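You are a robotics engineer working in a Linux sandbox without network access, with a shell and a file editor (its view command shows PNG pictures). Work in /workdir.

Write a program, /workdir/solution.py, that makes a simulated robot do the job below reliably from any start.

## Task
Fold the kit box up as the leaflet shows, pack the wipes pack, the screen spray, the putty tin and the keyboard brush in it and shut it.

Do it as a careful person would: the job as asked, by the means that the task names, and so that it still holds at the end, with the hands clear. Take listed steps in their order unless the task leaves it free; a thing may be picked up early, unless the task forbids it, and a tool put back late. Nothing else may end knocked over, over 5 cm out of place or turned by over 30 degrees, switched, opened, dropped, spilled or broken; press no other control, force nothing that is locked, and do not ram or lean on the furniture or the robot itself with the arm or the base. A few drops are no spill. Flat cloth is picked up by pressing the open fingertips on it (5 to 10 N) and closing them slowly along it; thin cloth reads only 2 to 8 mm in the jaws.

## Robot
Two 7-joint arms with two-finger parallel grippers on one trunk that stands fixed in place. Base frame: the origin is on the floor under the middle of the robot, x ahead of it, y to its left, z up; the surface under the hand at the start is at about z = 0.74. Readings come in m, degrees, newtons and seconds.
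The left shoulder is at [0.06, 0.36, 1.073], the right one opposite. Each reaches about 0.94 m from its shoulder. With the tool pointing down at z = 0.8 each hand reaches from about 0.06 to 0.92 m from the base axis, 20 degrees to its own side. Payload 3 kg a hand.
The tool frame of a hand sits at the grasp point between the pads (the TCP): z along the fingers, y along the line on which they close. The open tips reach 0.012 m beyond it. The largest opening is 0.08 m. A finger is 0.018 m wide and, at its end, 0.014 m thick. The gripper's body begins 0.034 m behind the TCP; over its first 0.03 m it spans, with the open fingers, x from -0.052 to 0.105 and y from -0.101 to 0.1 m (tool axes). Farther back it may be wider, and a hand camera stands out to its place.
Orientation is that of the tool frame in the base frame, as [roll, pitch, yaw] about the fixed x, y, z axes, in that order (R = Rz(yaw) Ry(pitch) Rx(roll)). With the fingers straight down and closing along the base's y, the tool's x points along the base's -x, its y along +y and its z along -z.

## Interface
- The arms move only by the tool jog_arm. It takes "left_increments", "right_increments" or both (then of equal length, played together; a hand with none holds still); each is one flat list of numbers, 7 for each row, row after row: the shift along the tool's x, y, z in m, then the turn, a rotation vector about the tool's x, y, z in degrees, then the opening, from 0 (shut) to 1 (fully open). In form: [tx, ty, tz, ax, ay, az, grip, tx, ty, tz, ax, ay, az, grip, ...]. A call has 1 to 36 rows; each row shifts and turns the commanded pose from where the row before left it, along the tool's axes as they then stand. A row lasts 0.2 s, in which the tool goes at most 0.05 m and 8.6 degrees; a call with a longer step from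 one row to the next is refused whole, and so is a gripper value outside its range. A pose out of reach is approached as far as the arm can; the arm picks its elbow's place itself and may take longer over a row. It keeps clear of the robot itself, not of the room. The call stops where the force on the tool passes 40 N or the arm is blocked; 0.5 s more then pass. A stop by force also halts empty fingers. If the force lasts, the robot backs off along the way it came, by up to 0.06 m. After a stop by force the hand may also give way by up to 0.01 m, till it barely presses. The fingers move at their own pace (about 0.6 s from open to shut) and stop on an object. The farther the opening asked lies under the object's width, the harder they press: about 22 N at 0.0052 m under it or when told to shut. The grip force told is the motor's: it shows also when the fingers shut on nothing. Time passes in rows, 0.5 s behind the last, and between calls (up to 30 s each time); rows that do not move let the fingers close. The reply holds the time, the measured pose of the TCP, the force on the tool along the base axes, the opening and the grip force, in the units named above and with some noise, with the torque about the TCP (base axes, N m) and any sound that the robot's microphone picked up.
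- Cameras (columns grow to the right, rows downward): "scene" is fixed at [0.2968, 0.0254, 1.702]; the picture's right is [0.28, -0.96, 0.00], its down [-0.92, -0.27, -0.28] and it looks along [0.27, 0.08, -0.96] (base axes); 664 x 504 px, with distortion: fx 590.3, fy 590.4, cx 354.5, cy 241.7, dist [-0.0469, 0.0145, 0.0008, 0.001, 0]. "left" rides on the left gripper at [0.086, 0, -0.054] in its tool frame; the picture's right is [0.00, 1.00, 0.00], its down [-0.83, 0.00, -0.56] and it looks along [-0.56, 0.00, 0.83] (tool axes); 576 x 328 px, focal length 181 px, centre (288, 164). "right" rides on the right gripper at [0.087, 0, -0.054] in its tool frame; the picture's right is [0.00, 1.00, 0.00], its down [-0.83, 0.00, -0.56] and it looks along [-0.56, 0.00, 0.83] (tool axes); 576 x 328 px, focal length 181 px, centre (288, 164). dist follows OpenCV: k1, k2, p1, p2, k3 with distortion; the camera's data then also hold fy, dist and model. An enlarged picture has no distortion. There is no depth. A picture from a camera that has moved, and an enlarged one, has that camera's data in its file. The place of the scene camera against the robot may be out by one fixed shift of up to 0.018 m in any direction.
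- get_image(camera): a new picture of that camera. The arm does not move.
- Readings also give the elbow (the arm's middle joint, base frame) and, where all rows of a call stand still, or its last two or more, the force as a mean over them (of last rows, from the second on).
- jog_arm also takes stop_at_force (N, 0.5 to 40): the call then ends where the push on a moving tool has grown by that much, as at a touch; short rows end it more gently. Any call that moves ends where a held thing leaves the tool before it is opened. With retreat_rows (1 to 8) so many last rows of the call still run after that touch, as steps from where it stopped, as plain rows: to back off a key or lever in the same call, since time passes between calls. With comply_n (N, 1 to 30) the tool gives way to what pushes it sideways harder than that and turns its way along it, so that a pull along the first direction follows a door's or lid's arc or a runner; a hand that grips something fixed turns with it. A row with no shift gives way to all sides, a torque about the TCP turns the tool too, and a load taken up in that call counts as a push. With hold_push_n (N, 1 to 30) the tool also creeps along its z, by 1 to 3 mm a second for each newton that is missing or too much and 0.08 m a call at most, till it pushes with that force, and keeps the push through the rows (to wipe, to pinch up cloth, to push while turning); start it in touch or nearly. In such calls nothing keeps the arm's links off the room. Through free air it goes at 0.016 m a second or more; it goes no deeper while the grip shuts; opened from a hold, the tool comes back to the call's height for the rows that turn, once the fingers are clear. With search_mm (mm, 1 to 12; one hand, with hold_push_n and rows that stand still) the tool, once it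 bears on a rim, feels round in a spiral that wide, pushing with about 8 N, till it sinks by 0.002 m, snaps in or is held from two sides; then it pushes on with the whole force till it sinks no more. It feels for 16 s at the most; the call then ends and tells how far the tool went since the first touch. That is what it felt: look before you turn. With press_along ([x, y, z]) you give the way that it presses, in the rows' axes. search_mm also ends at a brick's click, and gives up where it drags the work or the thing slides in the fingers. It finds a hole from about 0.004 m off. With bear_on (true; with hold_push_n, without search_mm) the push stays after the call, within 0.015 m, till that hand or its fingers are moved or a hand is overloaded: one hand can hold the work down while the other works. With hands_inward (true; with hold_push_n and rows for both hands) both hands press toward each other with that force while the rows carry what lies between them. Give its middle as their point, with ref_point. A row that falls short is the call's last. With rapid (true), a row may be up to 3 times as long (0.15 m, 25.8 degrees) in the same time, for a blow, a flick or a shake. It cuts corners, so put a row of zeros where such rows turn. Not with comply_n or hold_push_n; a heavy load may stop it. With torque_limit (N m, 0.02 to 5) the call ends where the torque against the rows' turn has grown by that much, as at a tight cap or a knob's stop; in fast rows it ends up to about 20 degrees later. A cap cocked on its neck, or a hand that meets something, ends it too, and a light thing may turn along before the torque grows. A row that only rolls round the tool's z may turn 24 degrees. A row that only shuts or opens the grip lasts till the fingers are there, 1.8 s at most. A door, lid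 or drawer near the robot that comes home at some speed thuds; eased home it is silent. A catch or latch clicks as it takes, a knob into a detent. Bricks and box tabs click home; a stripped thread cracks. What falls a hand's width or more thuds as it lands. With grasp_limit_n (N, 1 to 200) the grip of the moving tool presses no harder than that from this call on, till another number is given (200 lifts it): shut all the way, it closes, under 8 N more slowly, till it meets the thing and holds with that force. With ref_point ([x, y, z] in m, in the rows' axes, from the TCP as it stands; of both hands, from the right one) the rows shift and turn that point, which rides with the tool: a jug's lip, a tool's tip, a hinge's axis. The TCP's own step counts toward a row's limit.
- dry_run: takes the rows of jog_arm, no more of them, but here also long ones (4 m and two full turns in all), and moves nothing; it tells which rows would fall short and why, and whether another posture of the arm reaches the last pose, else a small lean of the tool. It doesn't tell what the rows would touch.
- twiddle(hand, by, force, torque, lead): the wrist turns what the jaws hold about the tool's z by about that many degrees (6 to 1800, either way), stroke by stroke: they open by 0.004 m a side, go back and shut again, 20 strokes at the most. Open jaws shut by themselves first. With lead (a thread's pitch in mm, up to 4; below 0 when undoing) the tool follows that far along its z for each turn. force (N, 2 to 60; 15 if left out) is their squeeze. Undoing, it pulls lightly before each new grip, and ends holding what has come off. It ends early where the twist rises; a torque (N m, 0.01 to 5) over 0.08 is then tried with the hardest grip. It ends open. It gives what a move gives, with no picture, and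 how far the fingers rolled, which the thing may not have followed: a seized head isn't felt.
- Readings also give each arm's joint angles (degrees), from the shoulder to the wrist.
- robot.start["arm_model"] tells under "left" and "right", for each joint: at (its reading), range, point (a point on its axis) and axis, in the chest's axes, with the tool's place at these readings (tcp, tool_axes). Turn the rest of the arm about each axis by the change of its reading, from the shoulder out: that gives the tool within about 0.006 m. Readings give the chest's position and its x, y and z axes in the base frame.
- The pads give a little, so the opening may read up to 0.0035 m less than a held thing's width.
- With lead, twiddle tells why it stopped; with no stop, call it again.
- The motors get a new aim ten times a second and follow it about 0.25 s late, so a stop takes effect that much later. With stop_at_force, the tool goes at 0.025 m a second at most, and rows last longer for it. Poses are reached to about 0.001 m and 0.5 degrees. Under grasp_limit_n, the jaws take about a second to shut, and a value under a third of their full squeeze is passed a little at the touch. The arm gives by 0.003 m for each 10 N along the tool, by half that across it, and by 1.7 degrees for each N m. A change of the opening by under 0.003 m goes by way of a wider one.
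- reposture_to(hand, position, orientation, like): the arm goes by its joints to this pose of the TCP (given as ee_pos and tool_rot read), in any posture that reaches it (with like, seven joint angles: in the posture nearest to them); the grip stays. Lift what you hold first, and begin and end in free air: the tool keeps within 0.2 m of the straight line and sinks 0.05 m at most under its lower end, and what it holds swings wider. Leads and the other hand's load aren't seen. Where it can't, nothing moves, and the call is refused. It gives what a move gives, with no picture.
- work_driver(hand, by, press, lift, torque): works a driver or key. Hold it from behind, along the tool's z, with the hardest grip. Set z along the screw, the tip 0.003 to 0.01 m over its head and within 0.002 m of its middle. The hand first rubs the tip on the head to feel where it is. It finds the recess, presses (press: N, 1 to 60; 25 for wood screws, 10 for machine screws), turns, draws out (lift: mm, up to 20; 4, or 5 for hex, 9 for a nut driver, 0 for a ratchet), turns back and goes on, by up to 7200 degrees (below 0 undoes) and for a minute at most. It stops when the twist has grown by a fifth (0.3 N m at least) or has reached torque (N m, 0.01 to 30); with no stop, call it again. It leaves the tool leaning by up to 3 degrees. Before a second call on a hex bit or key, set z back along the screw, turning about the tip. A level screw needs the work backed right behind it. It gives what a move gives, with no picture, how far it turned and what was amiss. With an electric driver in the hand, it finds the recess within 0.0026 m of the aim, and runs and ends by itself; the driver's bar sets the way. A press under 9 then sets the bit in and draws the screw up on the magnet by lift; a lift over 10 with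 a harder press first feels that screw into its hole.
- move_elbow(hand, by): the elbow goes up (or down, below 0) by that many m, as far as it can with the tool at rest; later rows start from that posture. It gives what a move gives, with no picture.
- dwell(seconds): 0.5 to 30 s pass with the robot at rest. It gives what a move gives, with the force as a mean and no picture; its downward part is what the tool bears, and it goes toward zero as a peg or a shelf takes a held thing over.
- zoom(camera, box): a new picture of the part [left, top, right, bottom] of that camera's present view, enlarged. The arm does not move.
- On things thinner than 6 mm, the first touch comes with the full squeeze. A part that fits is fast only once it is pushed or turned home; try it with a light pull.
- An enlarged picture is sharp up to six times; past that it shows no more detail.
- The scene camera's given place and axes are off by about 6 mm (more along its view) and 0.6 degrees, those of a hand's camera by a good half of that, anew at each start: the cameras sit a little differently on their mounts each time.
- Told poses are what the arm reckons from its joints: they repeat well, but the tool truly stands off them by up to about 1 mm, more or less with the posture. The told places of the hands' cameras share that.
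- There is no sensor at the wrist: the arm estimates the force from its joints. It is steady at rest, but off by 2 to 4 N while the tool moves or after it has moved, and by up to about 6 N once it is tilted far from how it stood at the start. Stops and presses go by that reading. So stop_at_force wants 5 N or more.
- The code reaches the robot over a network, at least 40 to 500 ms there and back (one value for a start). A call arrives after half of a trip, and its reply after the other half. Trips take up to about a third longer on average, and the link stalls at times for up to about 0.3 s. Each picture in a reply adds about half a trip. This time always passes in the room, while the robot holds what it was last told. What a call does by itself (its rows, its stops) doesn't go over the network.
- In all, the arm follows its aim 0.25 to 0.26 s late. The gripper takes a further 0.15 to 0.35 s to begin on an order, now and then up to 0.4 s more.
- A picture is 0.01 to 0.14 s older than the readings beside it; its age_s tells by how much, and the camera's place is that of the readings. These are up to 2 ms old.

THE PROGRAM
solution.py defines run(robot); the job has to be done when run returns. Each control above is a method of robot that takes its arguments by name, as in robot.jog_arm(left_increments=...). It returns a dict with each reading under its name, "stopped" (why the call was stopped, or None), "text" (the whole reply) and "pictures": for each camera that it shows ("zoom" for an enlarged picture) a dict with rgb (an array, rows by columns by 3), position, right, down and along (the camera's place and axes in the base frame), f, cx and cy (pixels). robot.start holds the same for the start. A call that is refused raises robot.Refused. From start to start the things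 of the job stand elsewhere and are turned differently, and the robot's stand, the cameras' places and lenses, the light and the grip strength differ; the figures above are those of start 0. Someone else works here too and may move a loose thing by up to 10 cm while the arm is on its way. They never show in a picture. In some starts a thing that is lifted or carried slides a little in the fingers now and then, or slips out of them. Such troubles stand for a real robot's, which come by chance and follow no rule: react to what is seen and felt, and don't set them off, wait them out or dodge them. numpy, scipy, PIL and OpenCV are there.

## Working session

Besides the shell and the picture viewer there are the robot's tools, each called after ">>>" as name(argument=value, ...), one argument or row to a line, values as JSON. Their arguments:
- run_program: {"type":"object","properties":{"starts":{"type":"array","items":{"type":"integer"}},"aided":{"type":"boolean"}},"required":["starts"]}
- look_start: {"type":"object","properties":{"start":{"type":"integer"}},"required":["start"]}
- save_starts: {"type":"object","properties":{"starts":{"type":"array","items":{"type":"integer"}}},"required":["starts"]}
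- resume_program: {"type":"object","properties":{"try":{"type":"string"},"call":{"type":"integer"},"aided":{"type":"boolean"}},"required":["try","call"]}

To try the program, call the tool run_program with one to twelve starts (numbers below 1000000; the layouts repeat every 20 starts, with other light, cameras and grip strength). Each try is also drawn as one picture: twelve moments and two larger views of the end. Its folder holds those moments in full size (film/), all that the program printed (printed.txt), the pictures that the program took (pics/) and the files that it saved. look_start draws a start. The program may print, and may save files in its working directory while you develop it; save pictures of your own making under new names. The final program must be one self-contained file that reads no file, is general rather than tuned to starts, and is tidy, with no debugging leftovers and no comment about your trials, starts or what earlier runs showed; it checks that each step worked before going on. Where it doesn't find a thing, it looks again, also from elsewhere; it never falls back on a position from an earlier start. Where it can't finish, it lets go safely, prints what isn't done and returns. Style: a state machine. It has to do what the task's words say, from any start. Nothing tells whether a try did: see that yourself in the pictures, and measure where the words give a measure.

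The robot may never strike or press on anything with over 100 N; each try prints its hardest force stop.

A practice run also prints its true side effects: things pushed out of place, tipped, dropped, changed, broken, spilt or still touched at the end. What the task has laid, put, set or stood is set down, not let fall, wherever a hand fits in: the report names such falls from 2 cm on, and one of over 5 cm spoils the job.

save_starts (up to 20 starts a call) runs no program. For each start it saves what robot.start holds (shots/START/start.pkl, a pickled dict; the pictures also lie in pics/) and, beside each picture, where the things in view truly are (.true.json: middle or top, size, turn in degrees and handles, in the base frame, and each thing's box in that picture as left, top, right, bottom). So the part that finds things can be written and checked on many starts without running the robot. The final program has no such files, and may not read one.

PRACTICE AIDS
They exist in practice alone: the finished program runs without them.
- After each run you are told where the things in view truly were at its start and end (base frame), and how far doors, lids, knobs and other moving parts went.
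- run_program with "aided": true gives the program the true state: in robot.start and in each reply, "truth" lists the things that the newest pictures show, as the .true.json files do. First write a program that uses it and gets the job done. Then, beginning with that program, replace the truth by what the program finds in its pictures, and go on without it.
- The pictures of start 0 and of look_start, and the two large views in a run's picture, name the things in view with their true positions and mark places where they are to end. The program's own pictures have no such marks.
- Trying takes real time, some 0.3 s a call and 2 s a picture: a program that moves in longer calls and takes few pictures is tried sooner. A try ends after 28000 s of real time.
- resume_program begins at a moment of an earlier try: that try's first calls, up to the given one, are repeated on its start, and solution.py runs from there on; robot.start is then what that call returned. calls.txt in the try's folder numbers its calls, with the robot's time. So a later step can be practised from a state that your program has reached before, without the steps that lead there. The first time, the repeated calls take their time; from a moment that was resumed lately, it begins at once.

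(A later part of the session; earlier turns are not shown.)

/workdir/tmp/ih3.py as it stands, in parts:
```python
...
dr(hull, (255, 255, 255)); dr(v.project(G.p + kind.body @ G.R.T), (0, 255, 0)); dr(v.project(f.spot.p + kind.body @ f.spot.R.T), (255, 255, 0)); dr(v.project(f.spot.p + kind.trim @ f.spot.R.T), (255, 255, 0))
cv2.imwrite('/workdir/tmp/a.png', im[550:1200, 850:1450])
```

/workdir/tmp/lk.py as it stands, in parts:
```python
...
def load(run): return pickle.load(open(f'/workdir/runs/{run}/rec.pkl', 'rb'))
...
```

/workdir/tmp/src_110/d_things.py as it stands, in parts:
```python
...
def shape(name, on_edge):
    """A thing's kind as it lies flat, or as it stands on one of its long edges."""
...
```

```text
start 133: the program ran to its end; ended at 627 s after 375 calls; force stops 0; side effects: kit spray was dropped, not set down; screen spray was let fall 7 cm into its place; picture: runs/111_start133/film.png
truly, at the start (base frame, m): kit box middle [0.544, -0.06, 0.741], turned 17.0 degrees; wipes pack middle [0.734, 0.011, 0.75], turned -109.0 degrees; kit box inside top [0.543, -0.058, 0.743], turned 17.0 degrees; screen spray middle [0.721, 0.133, 0.75], turned 156.0 degrees; putty tin middle [0.684, -0.306, 0.75], turned 141.0 degrees; keyboard brush middle [0.746, -0.213, 0.749], turned 121.0 degrees; kit box right lid wing middle [0.572, 0.173, 0.741], turned to 0.0 degrees (shut 90.0, open 0.0); kit box right back ear middle [0.612, 0.074, 0.741], turned to 0.0 degrees (shut 90.0, open 0.0); kit box lid middle [0.483, 0.144, 0.741], turned to 0.0 degrees (shut 90.0, open 0.0); kit box lid flap middle [0.455, 0.238, 0.741], turned to -0.0 degrees (shut 90.0, open 0.0); kit box left front ear middle [0.476, -0.195, 0.741], turned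 to -0.0 degrees (shut 90.0, open 0.0); kit box inner wall middle [0.591, -0.217, 0.741], turned to 0.0 degrees (shut 90.0, open 0.0); kit box wall top middle [0.583, -0.191, 0.741], turned to -0.0 degrees (shut 90.0, open 0.0); kit box back wall middle [0.513, 0.044, 0.741], turned to -0.0 degrees (shut 90.0, open 0.0); folded teal t-shirt middle [0.564, -0.579, 0.769], turned -89.0 degrees; kit box front wall middle [0.575, -0.164, 0.741], turned to -0.0 degrees (shut 90.0, open 0.0)
truly, at the end (base frame, m): kit box middle [0.503, -0.121, 0.741], turned -1.0 degrees; wipes pack middle [0.47, -0.14, 0.753], turned -1.0 degrees; kit box inside top [0.503, -0.119, 0.743], turned -1.0 degrees; screen spray middle [0.478, -0.083, 0.753], turned -91.0 degrees; putty tin middle [0.546, -0.089, 0.753], turned 32.0 degrees; keyboard brush middle [0.535, -0.148, 0.752], turned -1.0 degrees; kit box lid flap middle [0.507, 0.125, 0.868], turned to 97.9 degrees (shut 90.0, open 0.0); kit box lid middle [0.506, 0.071, 0.811], turned to -1.1 degrees (shut 90.0, open 0.0); kit box right lid wing middle [0.58, 0.062, 0.829], turned to 92.3 degrees (shut 90.0, open 0.0); kit box left lid wing middle [0.418, 0.068, 0.824], turned to 44.9 degrees (shut 90.0, open 0.0); kit box wall top middle [0.501, -0.202, 0.791], turned to 88.0 degrees (shut 90.0, open 0.0); kit box inner wall middle [0.501, -0.198, 0.767], turned to 91.1 degrees (shut 90.0, open 0.0); kit box front wall middle [0.501, -0.205, 0.766], turned to 89.4 degrees (shut 90.0, open 0.0); kit box left side middle [0.423, -0.119, 0.766], turned to 89.2 degrees (shut 90.0, open 0.0); kit box right side middle [0.582, -0.122, 0.766], turned to 89.4 degrees (shut 90.0, open 0.0); kit box back wall middle [0.504, -0.016,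 0.755], turned to 33.4 degrees (shut 90.0, open 0.0)
truly, parts that move: kit box right lid wing turns from 90 (shut) to 0 (open) degrees: 0 at the start, 0 to 172 on the way, 92.3 at the end; kit box right back ear turns from 90 (shut) to 0 (open) degrees: 0 at the start, -35.5 to 168.7 on the way, 84.4 at the end; kit box lid turns from 90 (shut) to 0 (open) degrees: 0 at the start, -2.4 to 10 on the way, -1.1 at the end; kit box lid flap turns from 90 (shut) to 0 (open) degrees: -0 at the start, -0 to 172 on the way, 97.9 at the end; kit box left front ear turns from 90 (shut) to 0 (open) degrees: -0 at the start, -40.6 to 141.6 on the way, 89.6 at the end; kit box inner wall turns from 90 (shut) to 0 (open) degrees: 0 at the start, 0 to 110.2 on the way, 91.1 at the end; kit box wall top turns from 90 (shut) to 0 (open) degrees: -0 at the start, -0 to 97.1 on the way, 88 at the end; kit box back wall turns from 90 (shut) to 0 (open) degrees: -0 at the start, -4.8 to 88.4 on the way, 33.4 at the end
pack thing: dropped
pack thing: dropped
TROUBLE-DROP ss [-24.  37.  80.] (array([-25.,  35.,  13.]), -90, 0)
TROUBLE pack_thing dropped
TROUBLE-DROP pt [ 95. -45.  80.] (array([152., -37.,  10.]), 50, 180)
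TROUBLE pack_thing dropped
su0 pb15 ssw15 fsw55 ffe69 sfw87 rfw104 lfw109 mr130 fbe146 slf165 clf213(gap17) rbw237 pt257 pt269 cp277 pt280 pt292! ts297 cp300 pt303 pt318! ts323 cp326 pt329 pt341 cp349 pt352 pt364 cp372

start 136: the program ran to its end; ended at 841 s after 440 calls; force stops 0; side effects: none; picture: runs/111_start136/film.png
truly, at the start (base frame, m): kit box middle [0.497, 0.02, 0.741], turned 6.0 degrees; wipes pack middle [0.663, 0.161, 0.75], turned -61.0 degrees; kit box inside top [0.497, 0.021, 0.743], turned 6.0 degrees; screen spray middle [0.718, 0.34, 0.75], turned -12.0 degrees; putty tin middle [0.688, -0.12, 0.75], turned -137.0 degrees; keyboard brush middle [0.727, 0.009, 0.749], turned -146.0 degrees; kit box lid flap middle [0.467, 0.329, 0.741], turned to 0.0 degrees (shut 90.0, open 0.0); kit box right lid wing middle [0.569, 0.243, 0.741], turned to 0.0 degrees (shut 90.0, open 0.0); kit box lid middle [0.477, 0.231, 0.741], turned to 0.0 degrees (shut 90.0, open 0.0); kit box inner wall middle [0.513, -0.144, 0.741], turned to 0.0 degrees (shut 90.0, open 0.0); kit box wall top middle [0.511, -0.116, 0.741], turned to -0.0 degrees (shut 90.0, open 0.0); kit box front wall middle [0.508, -0.089, 0.741], turned to -0.0 degrees (shut 90.0, open 0.0); kit box left front ear middle [0.405, -0.1, 0.741], turned to -0.0 degrees (shut 90.0, open 0.0); kit box right front ear middle [0.611, -0.08, 0.741], turned to -0.0 degrees (shut 90.0, open 0.0); kit box right back ear middle [0.59, 0.138, 0.741], turned to 0.0 degrees (shut 90.0, open 0.0); kit box left lid wing middle [0.383, 0.225, 0.741], turned to 0.0 degrees (shut 90.0, open 0.0)
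truly, at the end (base frame, m): kit box middle [0.473, 0.16, 0.741], turned 10.0 degrees; wipes pack middle [0.444, 0.131, 0.753], turned 10.0 degrees; kit box inside top [0.472, 0.162, 0.743], turned 10.0 degrees; screen spray middle [0.44, 0.192, 0.753], turned 99.0 degrees; putty tin middle [0.509, 0.199, 0.753], turned -142.0 degrees; keyboard brush middle [0.515, 0.138, 0.752], turned -168.0 degrees; kit box lid flap middle [0.43, 0.413, 0.853], turned to 98.2 degrees (shut 90.0, open 0.0); kit box lid middle [0.44, 0.355, 0.801], turned to -1.2 degrees (shut 90.0, open 0.0); kit box right lid wing middle [0.513, 0.362, 0.819], turned to 93.5 degrees (shut 90.0, open 0.0); kit box wall top middle [0.486, 0.08, 0.791], turned to 88.6 degrees (shut 90.0, open 0.0); kit box left lid wing middle [0.354, 0.338, 0.814], turned to 45.7 degrees (shut 90.0, open 0.0); kit box inner wall middle [0.485, 0.084, 0.766], turned to 90.6 degrees (shut 90.0, open 0.0); kit box front wall middle [0.487, 0.077, 0.766], turned to 89.4 degrees (shut 90.0, open 0.0); kit box right side middle [0.551, 0.173, 0.766], turned to 89.5 degrees (shut 90.0, open 0.0); kit box left side middle [0.394, 0.147, 0.766], turned to 89.2 degrees (shut 90.0, open 0.0); kit box back wall middle [0.455, 0.265, 0.753], turned to 28.2 degrees (shut 90.0, open 0.0)
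truly, parts that move: kit box lid flap turns from 90 (shut) to 0 (open) degrees: 0 at the start, 0 to 172 on the way, 98.2 at the end; kit box right lid wing turns from 90 (shut) to 0 (open) degrees: 0 at the start, 0 to 172 on the way, 93.5 at the end; kit box lid turns from 90 (shut) to 0 (open) degrees: 0 at the start, -2.8 to 9.5 on the way, -1.2 at the end; kit box inner wall turns from 90 (shut) to 0 (open) degrees: 0 at the start, 0 to 109.3 on the way, 90.6 at the end; kit box wall top turns from 90 (shut) to 0 (open) degrees: -0 at the start, -0 to 97.3 on the way, 88.6 at the end; kit box front wall turns from 90 (shut) to 0 (open) degrees: -0 at the start, -0 to 90.6 on the way, 89.4 at the end; kit box left front ear turns from 90 (shut) to 0 (open) degrees: -0 at the start, -36.8 to 139.9 on the way, 89.6 at the end; kit box right front ear turns from 90 (shut) to 0 (open) degrees: -0 at the start, -34.8 to 135.6 on the way, 89.6 at the end
pack thing: dropped
pick thing: not found: screen spray
pack thing: dropped
TROUBLE-DROP ss [86. 50. 80.] (array([101.,  50.,  40.]), -88, 56)
TROUBLE pack_thing dropped
TROUBLE pick_thing not found: screen spray
TROUBLE-DROP kb [ 88. -80.  80.] (array([117., -92.,   9.]), -88, 180)
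TROUBLE pack_thing dropped
su0 pb15 ssw15 fsw52 ffe66 sfw84 rfw101 lfw106 mr121 fbe137 slf157 clf205(gap17) rbw228 pt248 pt260 cp268 pt271 pt283! ts288 cp291 pt294! ts311 cp314 pt317 cw320 cp339 pt342 pt358 cp366 pt369 pt381 cp389 pt392 pt404! ts409 cp412 pt415 pt429 cp437
```

```bash
cd /workdir && python3 - <<'EOF'
import pickle, numpy as np, cv2
ims = []
for run, cam in (('122', 'right'), ('125', 'scene'), ('126', 'right'), ('130', 'right'), ('132', 'left'), ('127', 'left')):
    R = pickle.load(open(f'runs/111_start{run}/rec.pkl', 'rb'))
    n = [v['n'] for k, v in R['snaps'].items() if k.startswith('pick_thing')][-1]
    v = [v for v in R['views'] if v[1][0] == cam and v[0] <= n + 3][-1]
    im = v[1][2][..., ::-1]; h, w = im.shape[:2]
    im = cv2.resize(im[max(0, h // 2 - 150):h // 2 + 150, w // 2 - 190:w // 2 + 190], (456, 360)); cv2.putText(im, run, (5, 20), 0, 0.7, (255, 255, 255), 2); ims.append(im)
cv2.imwrite('tmp/a.png', np.vstack([np.hstack(ims[:3]), np.hstack(ims[3:])]))
EOF
```

```text
(no output)
```

View /workdir/tmp/a.png

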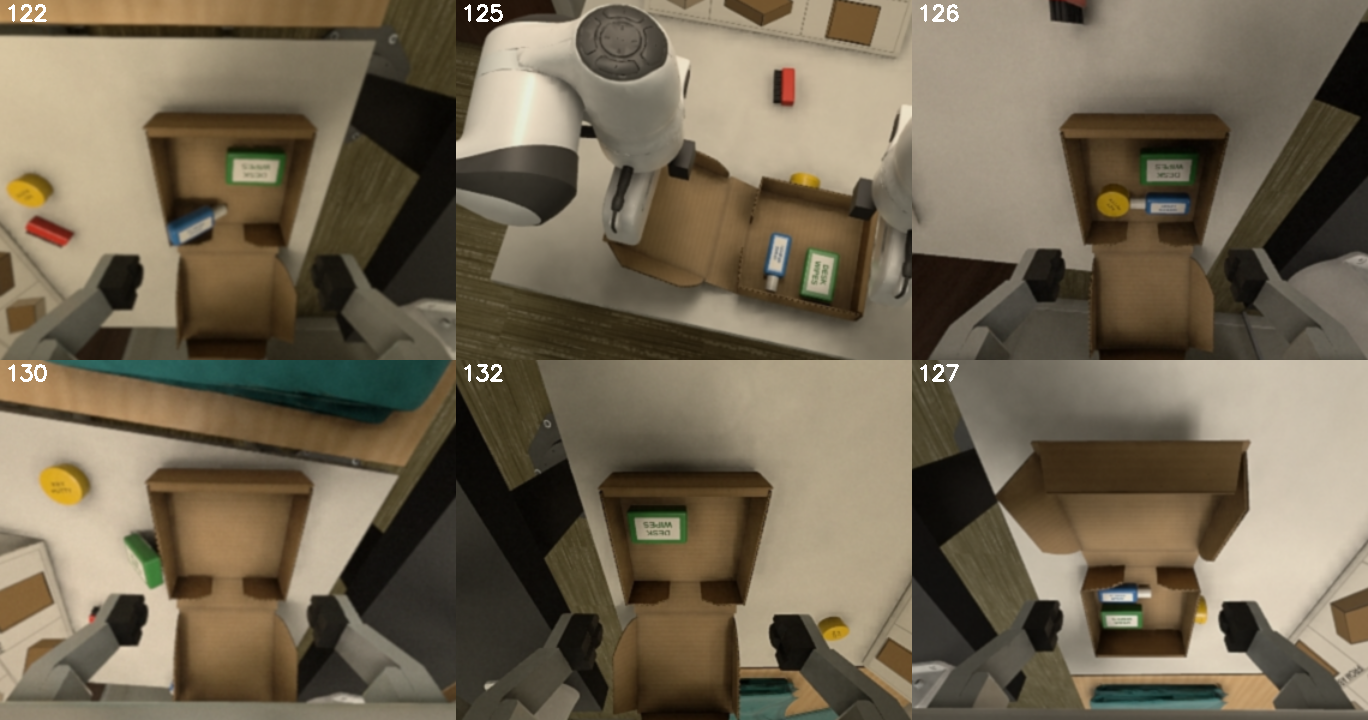

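```bash
cd /workdir && cat src/*.py > solution.py && python -c "import ast;ast.parse(open('solution.py').read())" && wc -l src/*.py && diff -rq src tmp/src_110; cat mk.sh; cat tmp/ed.py
```

```text
  168 src/a_base.py
  243 src/b_vision.py
  206 src/c_arms.py
  269 src/d_things.py
 1079 src/e_job.py
 1965 total
#!/bin/bash
# mk.sh 'practice arguments' [extra file]
cd /workdir; cat src/*.py | sed -e "s/    def run(self):/    def run(self, first):/; s/state, failures = 'survey', Counter()/state, failures = first, Counter()/; s/state = getattr(self, state)()/state = self.step(state)/" > solution.py
cat dev/rec.py $2 >> solution.py; printf "\n\ndef run(robot):\n    practice(robot, $1)\n" >> solution.py; python3 -m py_compile solution.py && date
def sub(path, old, new, count=1):
    s = open(path).read()
    assert s.count(old) >= 1, (path, old[:60])
    if count == 1: assert s.count(old) == 1, ('many', old[:60])
    open(path, 'w').write(s.replace(old, new))
def cut(path, a, b, new=''):
    s = open(path).read(); i = s.index(a); j = s.index(b, i) if b else len(s)
    open(path, 'w').write(s[:i] + new + s[j:])
B, V, A, D, E, R = ['/workdir/' + p for p in ('src/a_base.py', 'src/b_vision.py', 'src/c_arms.py', 'src/d_things.py', 'src/e_job.py', 'dev/rec.py')]
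```

```bash
cd /workdir && cat src/d_things.py
```

```text
# --------------------------------------------------------------------- the table and the things

Table = namedtuple('Table', 'near right left')
Kind = namedtuple('Kind', 'hue hue_range saturation size body trim slot')
Spot = namedtuple('Spot', 'p R on_edge', defaults=(False,))
Sighting = namedtuple('Sighting', 'spot miss scale facing', defaults=(0 * X,))
Grasp = namedtuple('Grasp', 'hand pose shift tight')
Needs = namedtuple('Needs', 'yaw supported zones front_reach lid_reach')
GRIP_HEIGHT = 7.0
CARD_HUE = 33
COMPASS = np.array([cs(a) for a in range(0, 360, 10)])
UP_AND_DOWN = COMPASS[abs(COMPASS[:, 0]) < 0.2]


def rounded(length, width, height, radius, bevel=0.0, x=0.0, y=0.0):
    """The corners of a block with rounded upright edges and bevelled level ones, standing on (x, y)."""
    return np.array([(x + (radius - inset) * c + np.sign(c) * (length / 2 - radius),
                      y + (radius - inset) * s + np.sign(s) * (width / 2 - radius), z)
                     for z, inset in ((0, bevel), (bevel, 0), (height - bevel, 0), (height, bevel))
                     for c, s in map(cs, np.arange(11.25, 360, 22.5))])


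# In packing order. Each has its length along x; body is its coloured part and trim the rest.
THINGS = {
    'wipes pack': Kind(115, 28, 0.3, (70, 46, 20), rounded(70, 46, 20, 4, 3), None, (-32, -22)),
    'screen spray': Kind(212, 10, 0.4, (83, 30, 20), rounded(62, 30, 20, 7, 4, x=-10.5),
                         np.array([(x, 8 * c, 10 + 8 * s) for x in (21, 41.5) for c, s in COMPASS[::3]]), (-24.5, 37)),
    'putty tin': Kind(47, 7, 0.62, (44, 44, 21), rounded(44, 44, 21, 22, 1), None, (41, 30)),
    'keyboard brush': Kind(5, 11, 0.45, (60, 32, 18), rounded(60, 18, 18, 3, 2, y=-7),
                           rounded(54, 12, 14, 1, y=10), (33.5, -29)),
}


def shape(name, on_edge):
    """A thing's kind as it lies flat, or as it stands on one of its long edges."""
    kind = THINGS[name]
    if not on_edge:
        return kind
    length, width, height = kind.size
    return kind._replace(size=(length, height, width), trim=None,
                         body=(kind.body - height / 2 * Z) @ rot(X, 90).T + width / 2 * Z)


def find_table(views, box, cell=4.0):
    """The rectangle round the box that holds the most white and the least else."""
    xs, ys = np.arange(120, box.x + 130, cell), np.arange(box.y - 600, box.y + 600, cell)
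    white = 0
    for view in views:
        high, low = view.rgb.max(2), view.rgb.min(2)
        plain = (low > 0.8 * high) & (low > 0.35 * np.percentile(low, 95))
        seen = view.free * (1 - cv2.dilate(view.silhouette(box.solids()), square(5)))
        white = white + view.from_above(np.float32(np.where(plain, 1, -1) * seen), xs, ys)
    sums = (np.clip(white, -1, 1) - 0.05)[::-1].cumsum(0)[::-1].cumsum(1)
    half = len(ys) // 2
    i = (sums[:, half:].max(1) - sums[:, :half].min(1)).argmax()
    right, left = sums[i, :half].argmin(), half + sums[i, half:].argmax()
    return Table(xs[i] - cell / 2, ys[right] + cell / 2, ys[left] + cell / 2)


def patch(view, kind, height, wanted):
    """The hull of the largest patch of a thing's colour at a wanted place, and that place.

    Specks whose hue is close to the card's do not count.
    """
    hue, saturation, value = np.moveaxis(cv2.cvtColor(view.rgb, cv2.COLOR_RGB2HSV), 2, 0)
    tinged = (abs(wrap(hue - kind.hue)) < kind.hue_range) & (saturation > 0.6 * kind.saturation) & (value > 20)
    tinged &= (cv2.morphologyEx(np.uint8(tinged), cv2.MORPH_OPEN, square(3)) > 0) | (abs(hue - CARD_HUE) > 25)
    count, labels, _, centres = cv2.connectedComponentsWithStats(cv2.dilate(np.uint8(tinged), square(5)))
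    sizes = np.bincount(labels[tinged & (saturation > kind.saturation)], minlength=count)
    for label in np.argsort(-sizes)[:6]:
        point, scale = view.ground(centres[label], height)
        if sizes[label] > max(15, 80 * scale ** 2) and wanted(point):
            return cv2.convexHull(np.int32(np.argwhere(tinged & (labels == label))[:, ::-1]))[:, 0], point
    return None, None


def fit_thing(view, kind, hull, guess, sigma, compass=COMPASS):
    """Shifts and turns a thing, each way about as far as sigma allows, till its outline is the hull."""
    reach, place = (hull @ compass.T).max(0) + 0.5, view.place()
    scale = view.focal[0] / max((guess.p - place[0]) @ place[1][:, 2], 30)

    def spot(change):
        return guess._replace(p=guess.p + guess.R @ (sigma * change)[:3], R=guess.R @ from_rotvec((sigma * change)[3:]))

    def misses(change):
        p, R, _ = spot(change)
        return ((view.project(p + kind.body @ R.T, place) @ compass.T).max(0) - reach) / scale

    change = least_squares(lambda c: np.r_[misses(c), c], np.zeros(6), loss='soft_l1', max_nfev=30).x
    return Sighting(spot(change), float(np.sqrt(np.mean(misses(change) ** 2))), scale)


def turned_round(kind, spot):
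    """The other way round that a thing can lie with its body in the same place."""
    return spot._replace(p=spot.p + spot.R @ (kind.body.mean(0) * (2, 2, 0)), R=spot.R @ rot(Z, 180))


def trim_contrast(view, kind, spot, scale):
    """How clearly four fifths of the outline of a thing's trim show, or NaN if it is out of sight."""
    outline = cv2.convexHull(np.float32(view.project(spot.p + kind.trim @ spot.R.T)))[:, 0]
    points, directions = rim_samples(outline, 0.5)
    normals = directions[:, 1::-1] * (1, -1) * (1.5 + 2 * scale)
    lines = points[:, None, :2] + normals[:, None] * np.linspace(-1, 1, 9)[:, None]
    body = cv2.dilate(view.silhouette([spot.p + kind.body @ spot.R.T]), square(3))
    shown = sample(view.free * (1 - body), lines).min(1) > 0.99
    if shown.mean() < 0.15:
        return math.nan
    light = sample(np.log(view.rgb.sum(2) + 30), lines[shown])
    return np.percentile(abs(light[:, 2:] - light[:, :-2]).max(1), 20)


def sight(view, name, wanted, floor=0.0):
    """Where a thing rests, floor mm over the table, if the view shows it at a wanted place."""
    kind = THINGS[name]
    hull, point = patch(view, kind, floor + kind.size[2] / 2, wanted)
    if hull is None:
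        return None

    def fit(on_edge):
        form = shape(name, on_edge)
        guesses = [Spot(vec(*(point - R @ form.body.mean(0))[:2], TABLE + floor), R, on_edge)
                   for R in (rot(Z, a) for a in (0, 60, 120))]
        return min((fit_thing(view, form, hull, guess, vec(30, 30, 0, 0, 0, 60)) for guess in guesses),
                   key=lambda s: s.miss)

    best = fit(False)
    if best.miss > 2 and (standing := fit(True)).miss < min(0.45 * best.miss, 2):
        return standing
    if kind.trim is None or best.miss > 3:
        return best
    this, other = (trim_contrast(view, kind, spot, best.scale) + 0.01
                   for spot in (best.spot, turned_round(kind, best.spot)))
    return best._replace(facing=np.nan_to_num(math.log(this / other)) * best.spot.R[:, 0])


def blend(name, sightings, facing):
    """The best sighting's spot, turned to face this way, at the mean place of those that agree with it."""
    sightings = [s for s in sightings if s.spot.on_edge] or sightings
    spots = [s.spot if s.spot.R[:, 0] @ facing >= 0 else turned_round(shape(name, s.spot.on_edge), s.spot)
             for s in sightings]
    weights, places = np.array([s.scale / (s.miss + 1) for s in sightings]), np.array([spot.p for spot in spots])
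    weights *= np.linalg.norm(places - places[weights.argmax()], axis=1) < 13
    return spots[weights.argmax()]._replace(p=np.average(places, 0, weights))


def bulk(name, spot):
    """The corners of a whole thing where it lies."""
    length, width, height = shape(name, spot.on_edge).size
    return spot.p + rounded(length, width, height, width / 2 if length == width else 3) @ spot.R.T


class Relief:
    """How high the solids on the table reach, seen from above, and what comes close to them."""

    CELL, MARGINS = 2.0, (0, 2, 4, 6, 9)

    def __init__(self, solids):
        heights = np.zeros((600, 800), np.float32)
        for corners in solids:
            for share in np.linspace(0, 1, 6):
                top = np.interp(share, (0, 1), (corners[:, 2].min(), corners[:, 2].max()))
                self.draw(heights, corners, top, top - np.ptp(corners[:, 2]) / 5)
        discs = (cv2.getStructuringElement(cv2.MORPH_ELLIPSE, (2 * r + 1,) * 2) for r in self.MARGINS)
        self.widened = [cv2.dilate(heights, disc) for disc in discs]

    def cells(self, points):
        return np.int32(np.round(points[..., 1::-1] / self.CELL)) + (400, 0)

    def draw(self, heights, corners, top, level):
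        """Raises to top the cells under that part of a solid which lies over a level."""
        high, low = corners[corners[:, 2] >= level], corners[corners[:, 2] < level]
        shares = (high[:, None, 2] - level) / (high[:, None, 2] - low[:, 2])
        cuts = (high[:, None] + shares[..., None] * (low - high[:, None])).reshape(-1, 3)
        mask = np.zeros(heights.shape, np.uint8)
        cv2.fillConvexPoly(mask, cv2.convexHull(self.cells(np.r_[high, cuts])), 1)
        np.maximum(heights, mask * np.float32(top - TABLE), out=heights)

    def crowding(self, points):
        """0 for points that are well clear; the closer they come, the more."""
        column, row = np.clip(self.cells(points), 0, (799, 599)).T
        return sum(weight * np.clip((heights[row, column] + TABLE - points[:, 2]).max() / 4, 0, 1)
                   for weight, heights in zip((60, 20, 8, 3, 1), self.widened))


def underside(opening):
    """Points on and between the fingers, and on the lower faces of the hand, in tool axes."""
    fingers = [(x, s * (opening / 2 + out), z) for x in (-9, 0, 9) for s in (1, -1)
               for out, z in ((0, 12), (7, 12), (FINGER_THICKNESS, 12), (FINGER_THICKNESS + 4, 0))]
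    fingers += [(x, y, 12) for x in (-8, 0, 8) for y in np.arange(-opening / 2, opening / 2, 2)]
    body = [(x, y, -34) for x in (-28, 28) for y in range(-100, 101, 20)]
    camera = [(x, y, -38) for x in (50, 75, 105) for y in (-20, 0, 20)] + [(-57, y, -43) for y in (-15, 15)]
    return np.array(fingers, float), np.array(body + camera, float)


def choose_grasp(name, spot, hands, relief):
    """The grasp of a thing that keeps best clear of its neighbours and of the leaflet behind them.

    The open jaws may stand off the thing's middle; they then come to it while they close. Where
    they cannot keep clear, they open as little as will do.
    """
    length, width, _ = shape(name, spot.on_edge).size
    heading = math.degrees(math.atan2(spot.R[1, 0], spot.R[0, 0]))
    options = []
    for rank, hand in enumerate(hands):
        side = 1 if hand == 'left' else -1
        for turn in range(-120, 50, 15) if length == width else [wrap(side * heading + 42, 180) - 42]:
            R = upright(180 + side * turn)
            for opening in (width + 7, width + 14, min(width + 28, 78), 78):
                fingers, body = underside(opening)
                room = (opening - width) / 2 - 3.5
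                for shift in (0, -room, room):
                    p = spot.p + (GRIP_HEIGHT + 12) * Z + shift * R[:, 1]
                    beyond = (p + body @ R.T)[:, 0].max() - spot.p[0]
                    low, high = (relief.crowding(p + points @ R.T) for points in (fingers, body))
                    cost = (2 * low + high + max(0, beyond - 80) / 2 + 6 / (room - abs(shift) + 1)
                            + 3 * room * (low > 35) + abs(shift) / 20 + 8 * rank + abs(turn + 15) / 50)
                    options.append((cost, Grasp(hand, Pose(p, R, opening), -shift * R[:, 1], low > 35 or high > 15)))
    return min(options, key=lambda option: option[0])[1]


def choose_place(box, needs, table, solids, farthest, shoulders):
    """The place on the table that best meets a step's needs, or None if the box may as well stay.

    The supported points of the box must lie on the table and its zones (far, front and back limit)
    clear of the solids and the bench. Each reach is a point with its least and most distance from a
    shoulder. Without a wanted yaw, the box is not turned and not brought nearer.
    """
    wanted = box.yaw if needs.yaw is None else needs.yaw * box.hand

    def over(amount):
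        return np.maximum(amount, 0)

    def cost(x, y, yaw):
        c, s = np.cos(np.radians(yaw)), np.sin(np.radians(yaw))

        def room(u, v):
            return x + c * u - s * v * box.hand, y + s * u + c * v * box.hand

        total = 0.02 * np.hypot(x - box.x, y - box.y) + 0.2 * (yaw - wanted) ** 2 + 3 * over(x - farthest)
        for px, py in (room(*point) for point in needs.supported):
            total += 3 * over(np.maximum.reduce([table.near - px, table.right - py, py - table.left]) + 6)
        for _, py in (room(0, end) for zone in needs.zones for end in zone[1:]):
            total += 3 * over(table.right - 25 - py)
        for shoulder, reaches in zip(shoulders, (needs.front_reach, needs.lid_reach)):
            for point, least, most in reaches:
                px, py = room(*point)
                distance = np.hypot(px - shoulder[0], py - shoulder[1])
                total += 0.04 * (over(least - distance) ** 2 + over(distance - most) ** 2)
        for corners in solids:
            gap = np.inf
            for px, py in corners[16:32:2, :2]:
                u, v = c * (px - x) + s * (py - y), (c * (py - y) - s * (px - x)) * box.hand
                for far, front, back in needs.zones:
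                    gap = np.minimum(gap, np.maximum.reduce([u - far, front - v, v - back]))
            total += 3 * over(8 - gap) + 0.1 * over(50 - gap)
        return total

    if needs.yaw is None:
        x, y, _ = box.world([(u, v, 0) for u in (0, 20, 30, 40, 50, 60) for v in range(-200, 201, 5)]).T
        grid = x, y, np.full(len(x), wanted)
    else:
        grid = np.meshgrid(np.arange(table.near + 60, 620, 6), np.arange(table.right, table.left, 8),
                           wanted + np.arange(-14.0, 15, 2))
    costs = cost(*grid)
    if cost(box.x, box.y, box.yaw) < costs.min() + 10:
        return None
    return box.changed({name: values.flat[costs.argmin()] for name, values in zip(('x', 'y', 'yaw'), grid)})
```

```bash
cd /workdir && sed -n 1,330p src/e_job.py
```

```text
# --------------------------------------------------------------------------------------- job

ALONG = upright(180)
TOWARD_FRONT, TOWARD_LID = upright(-90), upright(90)
TOE, HEEL = vec(-FINGER_WIDTH / 2, 0, 12), vec(FINGER_WIDTH / 2, 0, 12)
WALLS = [f'{side} wall' for side in SIDES.values()]
EARS = [name for name in PANELS if name.endswith('ear')]
LOCKED = WALLS + ['far front ear', 'near front ear', 'front', 'rim', 'inner']
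WINGS = ['far wing', 'near wing']
LID_FLAPS = WINGS + ['flap']
CREASED = {'far wing': 75, 'near wing': 30, 'flap': 80}
RIM_Y, RIM_Z = -81.0, 52.0
WRIST = vec(0, 0, -207)
OVER_WALLS = 68.0
BETWEEN_WINGS = (-74.0, 70.5)
ARM_REACH = 770.0
TRAY = [(0, -90), (80, -60), (-80, -60)]
FOR_FOLDING = Needs(
    None, [(-95, 0), (42, 165), (0, -170)], [(146, -68, 68), (126, -140, 137), (80, -215, 331), (112, 160, 280)],
    [((-145, -24), 335, 900), ((-110, -115), 350, 900), ((0, -200), 355, 900), ((-42, -215), 335, 900)],
    [((-145, 24), 335, 900), ((42, 116), 340, 900)])
FOR_CREASING = Needs(
    0, TRAY + [(-112, 175), (-112, 265), (45, 330), (-45, 330)], [(118, -114, 350), (145, 170, 300)],
    [((0, 270), 0, 730), ((0, -81), 395, 900)],
    [((-86, 220), 350, 900), ((-68, 260), 365, 900), ((0, 330), 350, 900), ((176, 220), 0, 700)])
FOR_PICKING = Needs(
    12, TRAY + [(-80, 84)], [(115, -120, 100), (200, 60, 370)],
    [((0, -81), 380, 900), ((40, 35), 0, 720)], [((0, 210), 370, 900), ((40, -30), 0, 720)])
FOR_SHUTTING = Needs(
    -7, TRAY + [(-80, 84)], [], [((0, -200), 400, 900)], [((-100, 330), 420, 900), ((-50, 60), 0, 640)])

# After a trouble in a state: the folds that are measured again, and the state that goes on if it is another.
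FRONT_FOLDS, LID_FOLDS = ['front', 'rim', 'inner'], ['back', 'lid', 'near wing']
UNSURE = {'start_side_walls': WALLS, 'fold_side_walls': WALLS, 'start_front_wall': ['front'],
          'roll_front_wall': FRONT_FOLDS, 'lock_front_wall': FRONT_FOLDS, 'start_lid_flaps': LID_FLAPS,
          'crease_lid_flaps': LID_FLAPS, 'raise_back_wall': ['back'], 'pick_thing': ['back'], 'pack_thing': ['back'],
          'check_packing': ['back'], 'tuck_wing': LID_FOLDS, 'reach_lid': LID_FOLDS, 'shut_lid': LID_FOLDS,
          'check_lid': LID_FOLDS}
GO_BACK = {'start_side_walls': 'place_blank', 'fold_side_walls': 'place_blank', 'lock_front_wall': 'roll_front_wall',
           'start_lid_flaps': 'make_room', 'crease_lid_flaps': 'make_room', 'pick_thing': 'check_packing',
           'pack_thing': 'check_packing', 'clear_way': 'check_packing'}
LID_SPRUNG = {'back': 48, 'lid': 25, 'near wing': 45}
Load = namedtuple('Load', 'hand home opening lift', defaults=(10,))


def lean(direction, angle):
    """Tilts an upright tool so that its wrist goes in a level direction."""
    return rot(np.cross(Z, direction), angle)


LEANING_OUT = lean(-Y, 33) @ TOWARD_FRONT


def inner_toe(s):
    """The fingertips' edge that faces the box when an ALONG hand stands on its side s."""
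    return vec(s * FINGER_WIDTH / 2, 0, 12)


def edge_of(crease, length, fold):
    """Where (outward, height) the outer corner of a panel's free edge is at this fold."""
    c, s = cs(fold)
    return crease + length * c + CARD / 2 * s, CARD / 2 + length * s - CARD / 2 * c


def outside(first_length, first, total, reach, offset=CARD / 2):
    """(outward, height) of a point off the outer face of a panel that hangs on a first, folded one."""
    (c, s), (C, S) = cs(first), cs(total)
    return first_length * c + reach * C + offset * S, CARD / 2 + first_length * s + reach * S - offset * C


class Job:
    """The state machine: each state does one step, checks it and names the next state."""

    def __init__(self, robot):
        self.robot = robot
        self.arms = Arms(robot)
        self.cameras = {'scene': Camera(10, 0.6), 'left': Camera(2.5, 0.3), 'right': Camera(2.5, 0.3)}
        self.box = self.table = None
        self.farthest = math.inf
        self.front_hand = self.lid_hand = None
        self.spots, self.facing = {}, dict.fromkeys(THINGS, 0 * X)
        self.packed, self.cleared = [], []
        self.holding = False
        self.load = self.held = self.troubled = None

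    def run(self):
        state, failures = 'survey', Counter()
        while state != 'done':
            try:
                state = getattr(self, state)()
            except Trouble as trouble:
                print(f"{state.replace('_', ' ')}: {trouble}")
                self.let_go()
                if state != 'take_stock':
                    self.troubled = state
                failures[self.troubled, len(self.packed)] += 1
                if max(failures.values()) > 4:
                    print(f"not done: {self.troubled.replace('_', ' ')} and the steps after it")
                    return
                state = 'survey' if state == 'survey' else 'take_stock'

    # ------------------------------------------------------------------------------ helpers

    def at(self, point, R, opening=None, using=TIP):
        """The pose that puts a point of the tool on a point of the box frame."""
        box = self.box
        return Pose(box.world(point - R @ using), box.axes @ R @ np.diag([1.0, box.hand, 1.0]), opening)

    def by(self, hand, x, y, z, opening=None):
        return self.arms.shifted(hand, self.box.axes @ vec(x, y, z), opening)

    def raised(self, hand, height, opening=None):
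        """The hand's pose with its tips straight above, at this height at least."""
        return self.arms.shifted(hand, max(0.0, TABLE + height + 12 - self.arms.aim[hand].p[2]) * Z, opening)

    def expect(self, **folds):
        self.box = self.box.changed({name.replace('_', ' '): angle for name, angle in folds.items()})

    def view(self, camera):
        picture = self.arms.call('get_image', camera=camera)['pictures'][camera]
        view = View(picture, self.cameras[camera], self.arms.parts())
        if self.table:
            view.leave_out_wood(self.table)
        return view

    def look(self, scans=None, views=None):
        """Measures where the box is and the folds named in scans, each among its angles."""
        views, scans = views or [self.view(hand) for hand in HANDS], scans or {}
        spreads = {'x': 10, 'y': 10, 'yaw': 3}
        kept = ['flap'] + (LOCKED if self.box.folds['inner'] == 90 else ['rim', 'inner'])
        spreads.update({name: 4 for name, angle in self.box.folds.items() if angle and name not in kept})
        spreads.update(dict.fromkeys(scans, 6))

        def refine(box):
            box = box.changed({name: box.folds[name] for name in scans})
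            if scans:
                place = fit_box(views, box, spreads, (12, 5)).box
                box = box.changed({name: place.value(name) for name in spreads if name not in scans})
                for name, angles in scans.items():
                    box = box.changed({name: scan_fold(views, box, name, angles)})
            return fit_box(views, box, spreads, (5, 2.5) if scans else (12, 5, 2.5))

        fit = refine(self.box)
        if fit.share < 0.7:
            fit = max(fit, refine(climb(views, self.box)), key=lambda f: f.count)
        if fit.share < 0.45 or fit.count < 40:
            raise Trouble('the box is not where it was')
        moved = max(np.linalg.norm(fit.box.world(p) - self.box.world(p)) for p in (-90 * Y, 250 * Y))
        self.box = fit.box
        return moved

    def approach(self, paths, scans=None):
        """Brings the hands to the ends of paths(), again if the box is then seen elsewhere."""
        self.arms.spread()
        self.arms.move(paths())
        self.arms.spread()
        for _ in range(3):
            if self.look(scans) < 12:
                return
            self.arms.move({hand: path[-1:] for hand, path in paths().items()})
        raise Trouble('the box keeps moving')

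    def hold(self, hand, point, R, force, opening=None, using=TIP, direction=-Z):
        """Sets the fingertips on a point of the card and keeps it pressed down."""
        self.arms.move({hand: [self.at(point + 14 * Z, R, opening, using), self.at(point + 2 * Z, R, None, using)]},
                       step=25, rest=1)
        if not self.arms.press(hand, force, direction=self.box.axes @ direction):
            raise Trouble('the holding hand found no card under it')
        if self.arms.pose(hand).p[2] < self.at(point, R, None, using).p[2] - 6:
            raise Trouble('the holding hand slid off the card')

    def ease_off(self, hand):
        """Slowly lifts a hand that bears on the card, and goes on if it is jolted as the tips come free."""
        path = [self.by(hand, 0, 0, 20)]
        try:
            self.arms.move({hand: path}, step=5)
        except Trouble:
            self.arms.move({hand: path}, step=5)

    def skim(self, hand, pose):
        """Slides the toe of pose(height, gap) up to an edge, as low as it goes freely; tells that height."""
        arms = self.arms
        for clearance in (0.9, 1.5, 2.1):
            arms.move({hand: [pose(14, 7), pose(2.5, 7)]}, step=25, rest=1)
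            height = clearance + arms.aim[hand].p[2] - arms.pose(hand).p[2]
            try:
                arms.move({hand: [pose(height, 7)]}, step=0.6)
                arms.move({hand: [pose(height, -3)]}, step=2.5, rest=1)
                return height
            except Trouble:
                arms.take_aim(hand)
        raise Trouble('the fingertips drag on the table')

    def let_go(self):
        """Puts back what a hand has taken up and lifts both hands clear of everything."""
        arms, load = self.arms, self.load
        self.holding, self.load, arms.carrying = False, None, False
        for hand in sorted(HANDS, key=lambda hand: bool(load) and hand == load.hand):
            try:
                if load and hand == load.hand and arms.opening(hand) > 4:
                    self.put_back(load)
                elif arms.opening(hand) > max(4, arms.aim[hand].opening + 2):
                    arms.grip(hand, min(arms.opening(hand) + 16, FULL_OPENING))
                arms.move({hand: [self.raised(hand, 190)]}, step=15)
            except Trouble as trouble:
                print(f'letting go: {trouble}')

    def put_back(self, load):
        """Sets a load down where it was taken up, or on what is in the way, and opens the hand."""
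        arms, (hand, home, opening, lift) = self.arms, load
        over = [home._replace(p=home.p + height * Z) for height in (lift, min(lift, 30))]
        with contextlib.suppress(Trouble):
            arms.move({hand: [self.raised(hand, over[0].p[2] - TABLE - TIP[2]), *over]}, step=20)
        arms.lower(hand, home, 10)
        arms.grip(hand, opening)

    def parked(self, hand, x=430, y=470, z=240):
        """A pose beside the table, out of the other hand's way and of the scene camera's view."""
        return Pose(vec(x, y * self.arms.chains[hand].side, TABLE + z), ALONG, FULL_OPENING)

    def over_lid(self, box=None):
        """A height at which the fingertips pass over the whole box."""
        return max(180.0, max(corners[:, 2].max() for corners in (box or self.box).solids()) - TABLE + 25)

    def watching(self, heading=90, x=0, apart=140, height=None):
        """Poses from which both hand cameras, turned outward to this heading, see the whole box."""
        poses = {hand: self.at((x, 70 + s * apart, height or self.over_lid()), upright(s * heading), FULL_OPENING)
                 for hand, s in ((self.front_hand, -1), (self.lid_hand, 1))}
        return {hand: [self.arms.chains[hand].off_the_trunk(pose)] for hand, pose in poses.items()}

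    def overlook(self, height=None):
        """Takes both hands up, over a raised lid, and to where they see the whole box."""
        height = height or self.over_lid()
        paths = self.watching(height=height)
        self.arms.move({hand: [self.raised(hand, height), *paths[hand]] for hand in HANDS})
        self.arms.spread()

    def side_hands(self):
        """The hand for each side wall, chosen so that the arms do not cross."""
        hands = (self.lid_hand, self.front_hand)
        return dict(zip((1, -1), hands if self.box.yaw * self.box.hand > 3 else hands[::-1]))

    def stagger(self, hand):
        return 1 if hand == self.lid_hand else -1

    def best_place(self, needs):
        return choose_place(self.box, needs, self.table,
                            [bulk(name, spot) for name, spot in self.spots.items() if name not in self.packed],
                            self.farthest, [self.arms.chains[h].shoulder for h in (self.front_hand, self.lid_hand)])

    def in_tray(self, point):
        return (abs(self.box.local(point)[:2]) < (SIDE_X, BACK_Y)).all()

    def on_table(self, point):
        return point[0] > self.table.near and self.table.right < point[1] < self.table.left

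    def sight(self, view, name):
        return sight(view, name, self.in_tray, CARD) or sight(view, name, self.on_table)

    def note_things(self, views, names=THINGS):
        """Notes where the views show these things; tells the names of those that they show well."""
        seen = []
        for name in names:
            sightings = [s for s in (self.sight(view, name) for view in views) if s and s.miss < 3]
            if sightings:
                self.facing[name] = 0.7 * self.facing[name] + sum(s.facing for s in sightings)
                self.spots[name] = blend(name, sightings, self.facing[name])
                seen.append(name)
        return seen

    def find_things(self, names):
        """Looks for these things, from other places too, until all of them have been seen."""
        arms, missing = self.arms, set(names)
        for station in (None, (470, 240), (180, 220), (330, 200)):
            if missing and station:
                y, z = station
                arms.move({hand: [self.raised(hand, self.over_lid()), self.parked(hand, self.box.x + 20, y, z)]
                           for hand in HANDS})
            if missing:
                missing -= set(self.note_things([self.view(camera) for camera in self.cameras]))
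        if missing:
            raise Trouble(f"not found: {', '.join(missing)}")

    @staticmethod
    def find_blank(view):
        fit = fit_box([view], search_box(view, None), {'x': 20, 'y': 20, 'yaw': 4})
        return fit.box if fit.count >= 60 else None

    def find_blank_by_hand(self):
        for hand in HANDS:
            self.arms.move({hand: [self.parked(hand, 440, 120, 300)]})
            view = self.view(hand)
            self.arms.move({hand: [self.parked(hand)]})
            if box := self.find_blank(view):
                return box
        raise Trouble('the blank is not in view')

    # ---------------------------------------------------------------- states and their moves

    def survey(self):
        """Finds the blank and, from several views with each hand, the errors of the cameras' mounts."""
        arms = self.arms
        for hand in HANDS:
            arms.swing(hand, self.parked(hand))
        scene = self.view('scene')
        self.box = self.find_blank(scene) or self.find_blank_by_hand()
        self.lid_hand, self.front_hand = HANDS[::self.box.hand]
        views = []
        for station in ((90,), (0, 45, 140, 190), (90, 0, 205, 100), (180, -45)):
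            arms.move(self.watching(*station))
            views += [self.view(hand) for hand in HANDS]
        spreads = {'x': 30, 'y': 30, 'yaw': 5}
        box = fit_box(views, climb(views, self.box), spreads, (20, 12)).box
        fit = fit_box(views, box, spreads, (12, 6, 3, 2.5), [self.cameras[hand] for hand in HANDS])
        if fit.share < 0.65:
            raise Trouble('the views of the blank do not agree')
        self.box = fit.box
        fit_box([scene], self.box, {}, (25, 12, 6, 3), [self.cameras['scene']])
        self.table = find_table([scene] + views, self.box)
        self.note_things([scene] + views)
        return 'place_blank'

    def take_stock(self):
        """After a trouble, finds the box again and measures the folds that may have changed."""
        unsure = UNSURE.get(self.troubled, [])

        def find():
            self.overlook(self.over_lid(self.box.changed(LID_SPRUNG)) if unsure == LID_FOLDS else None)
```

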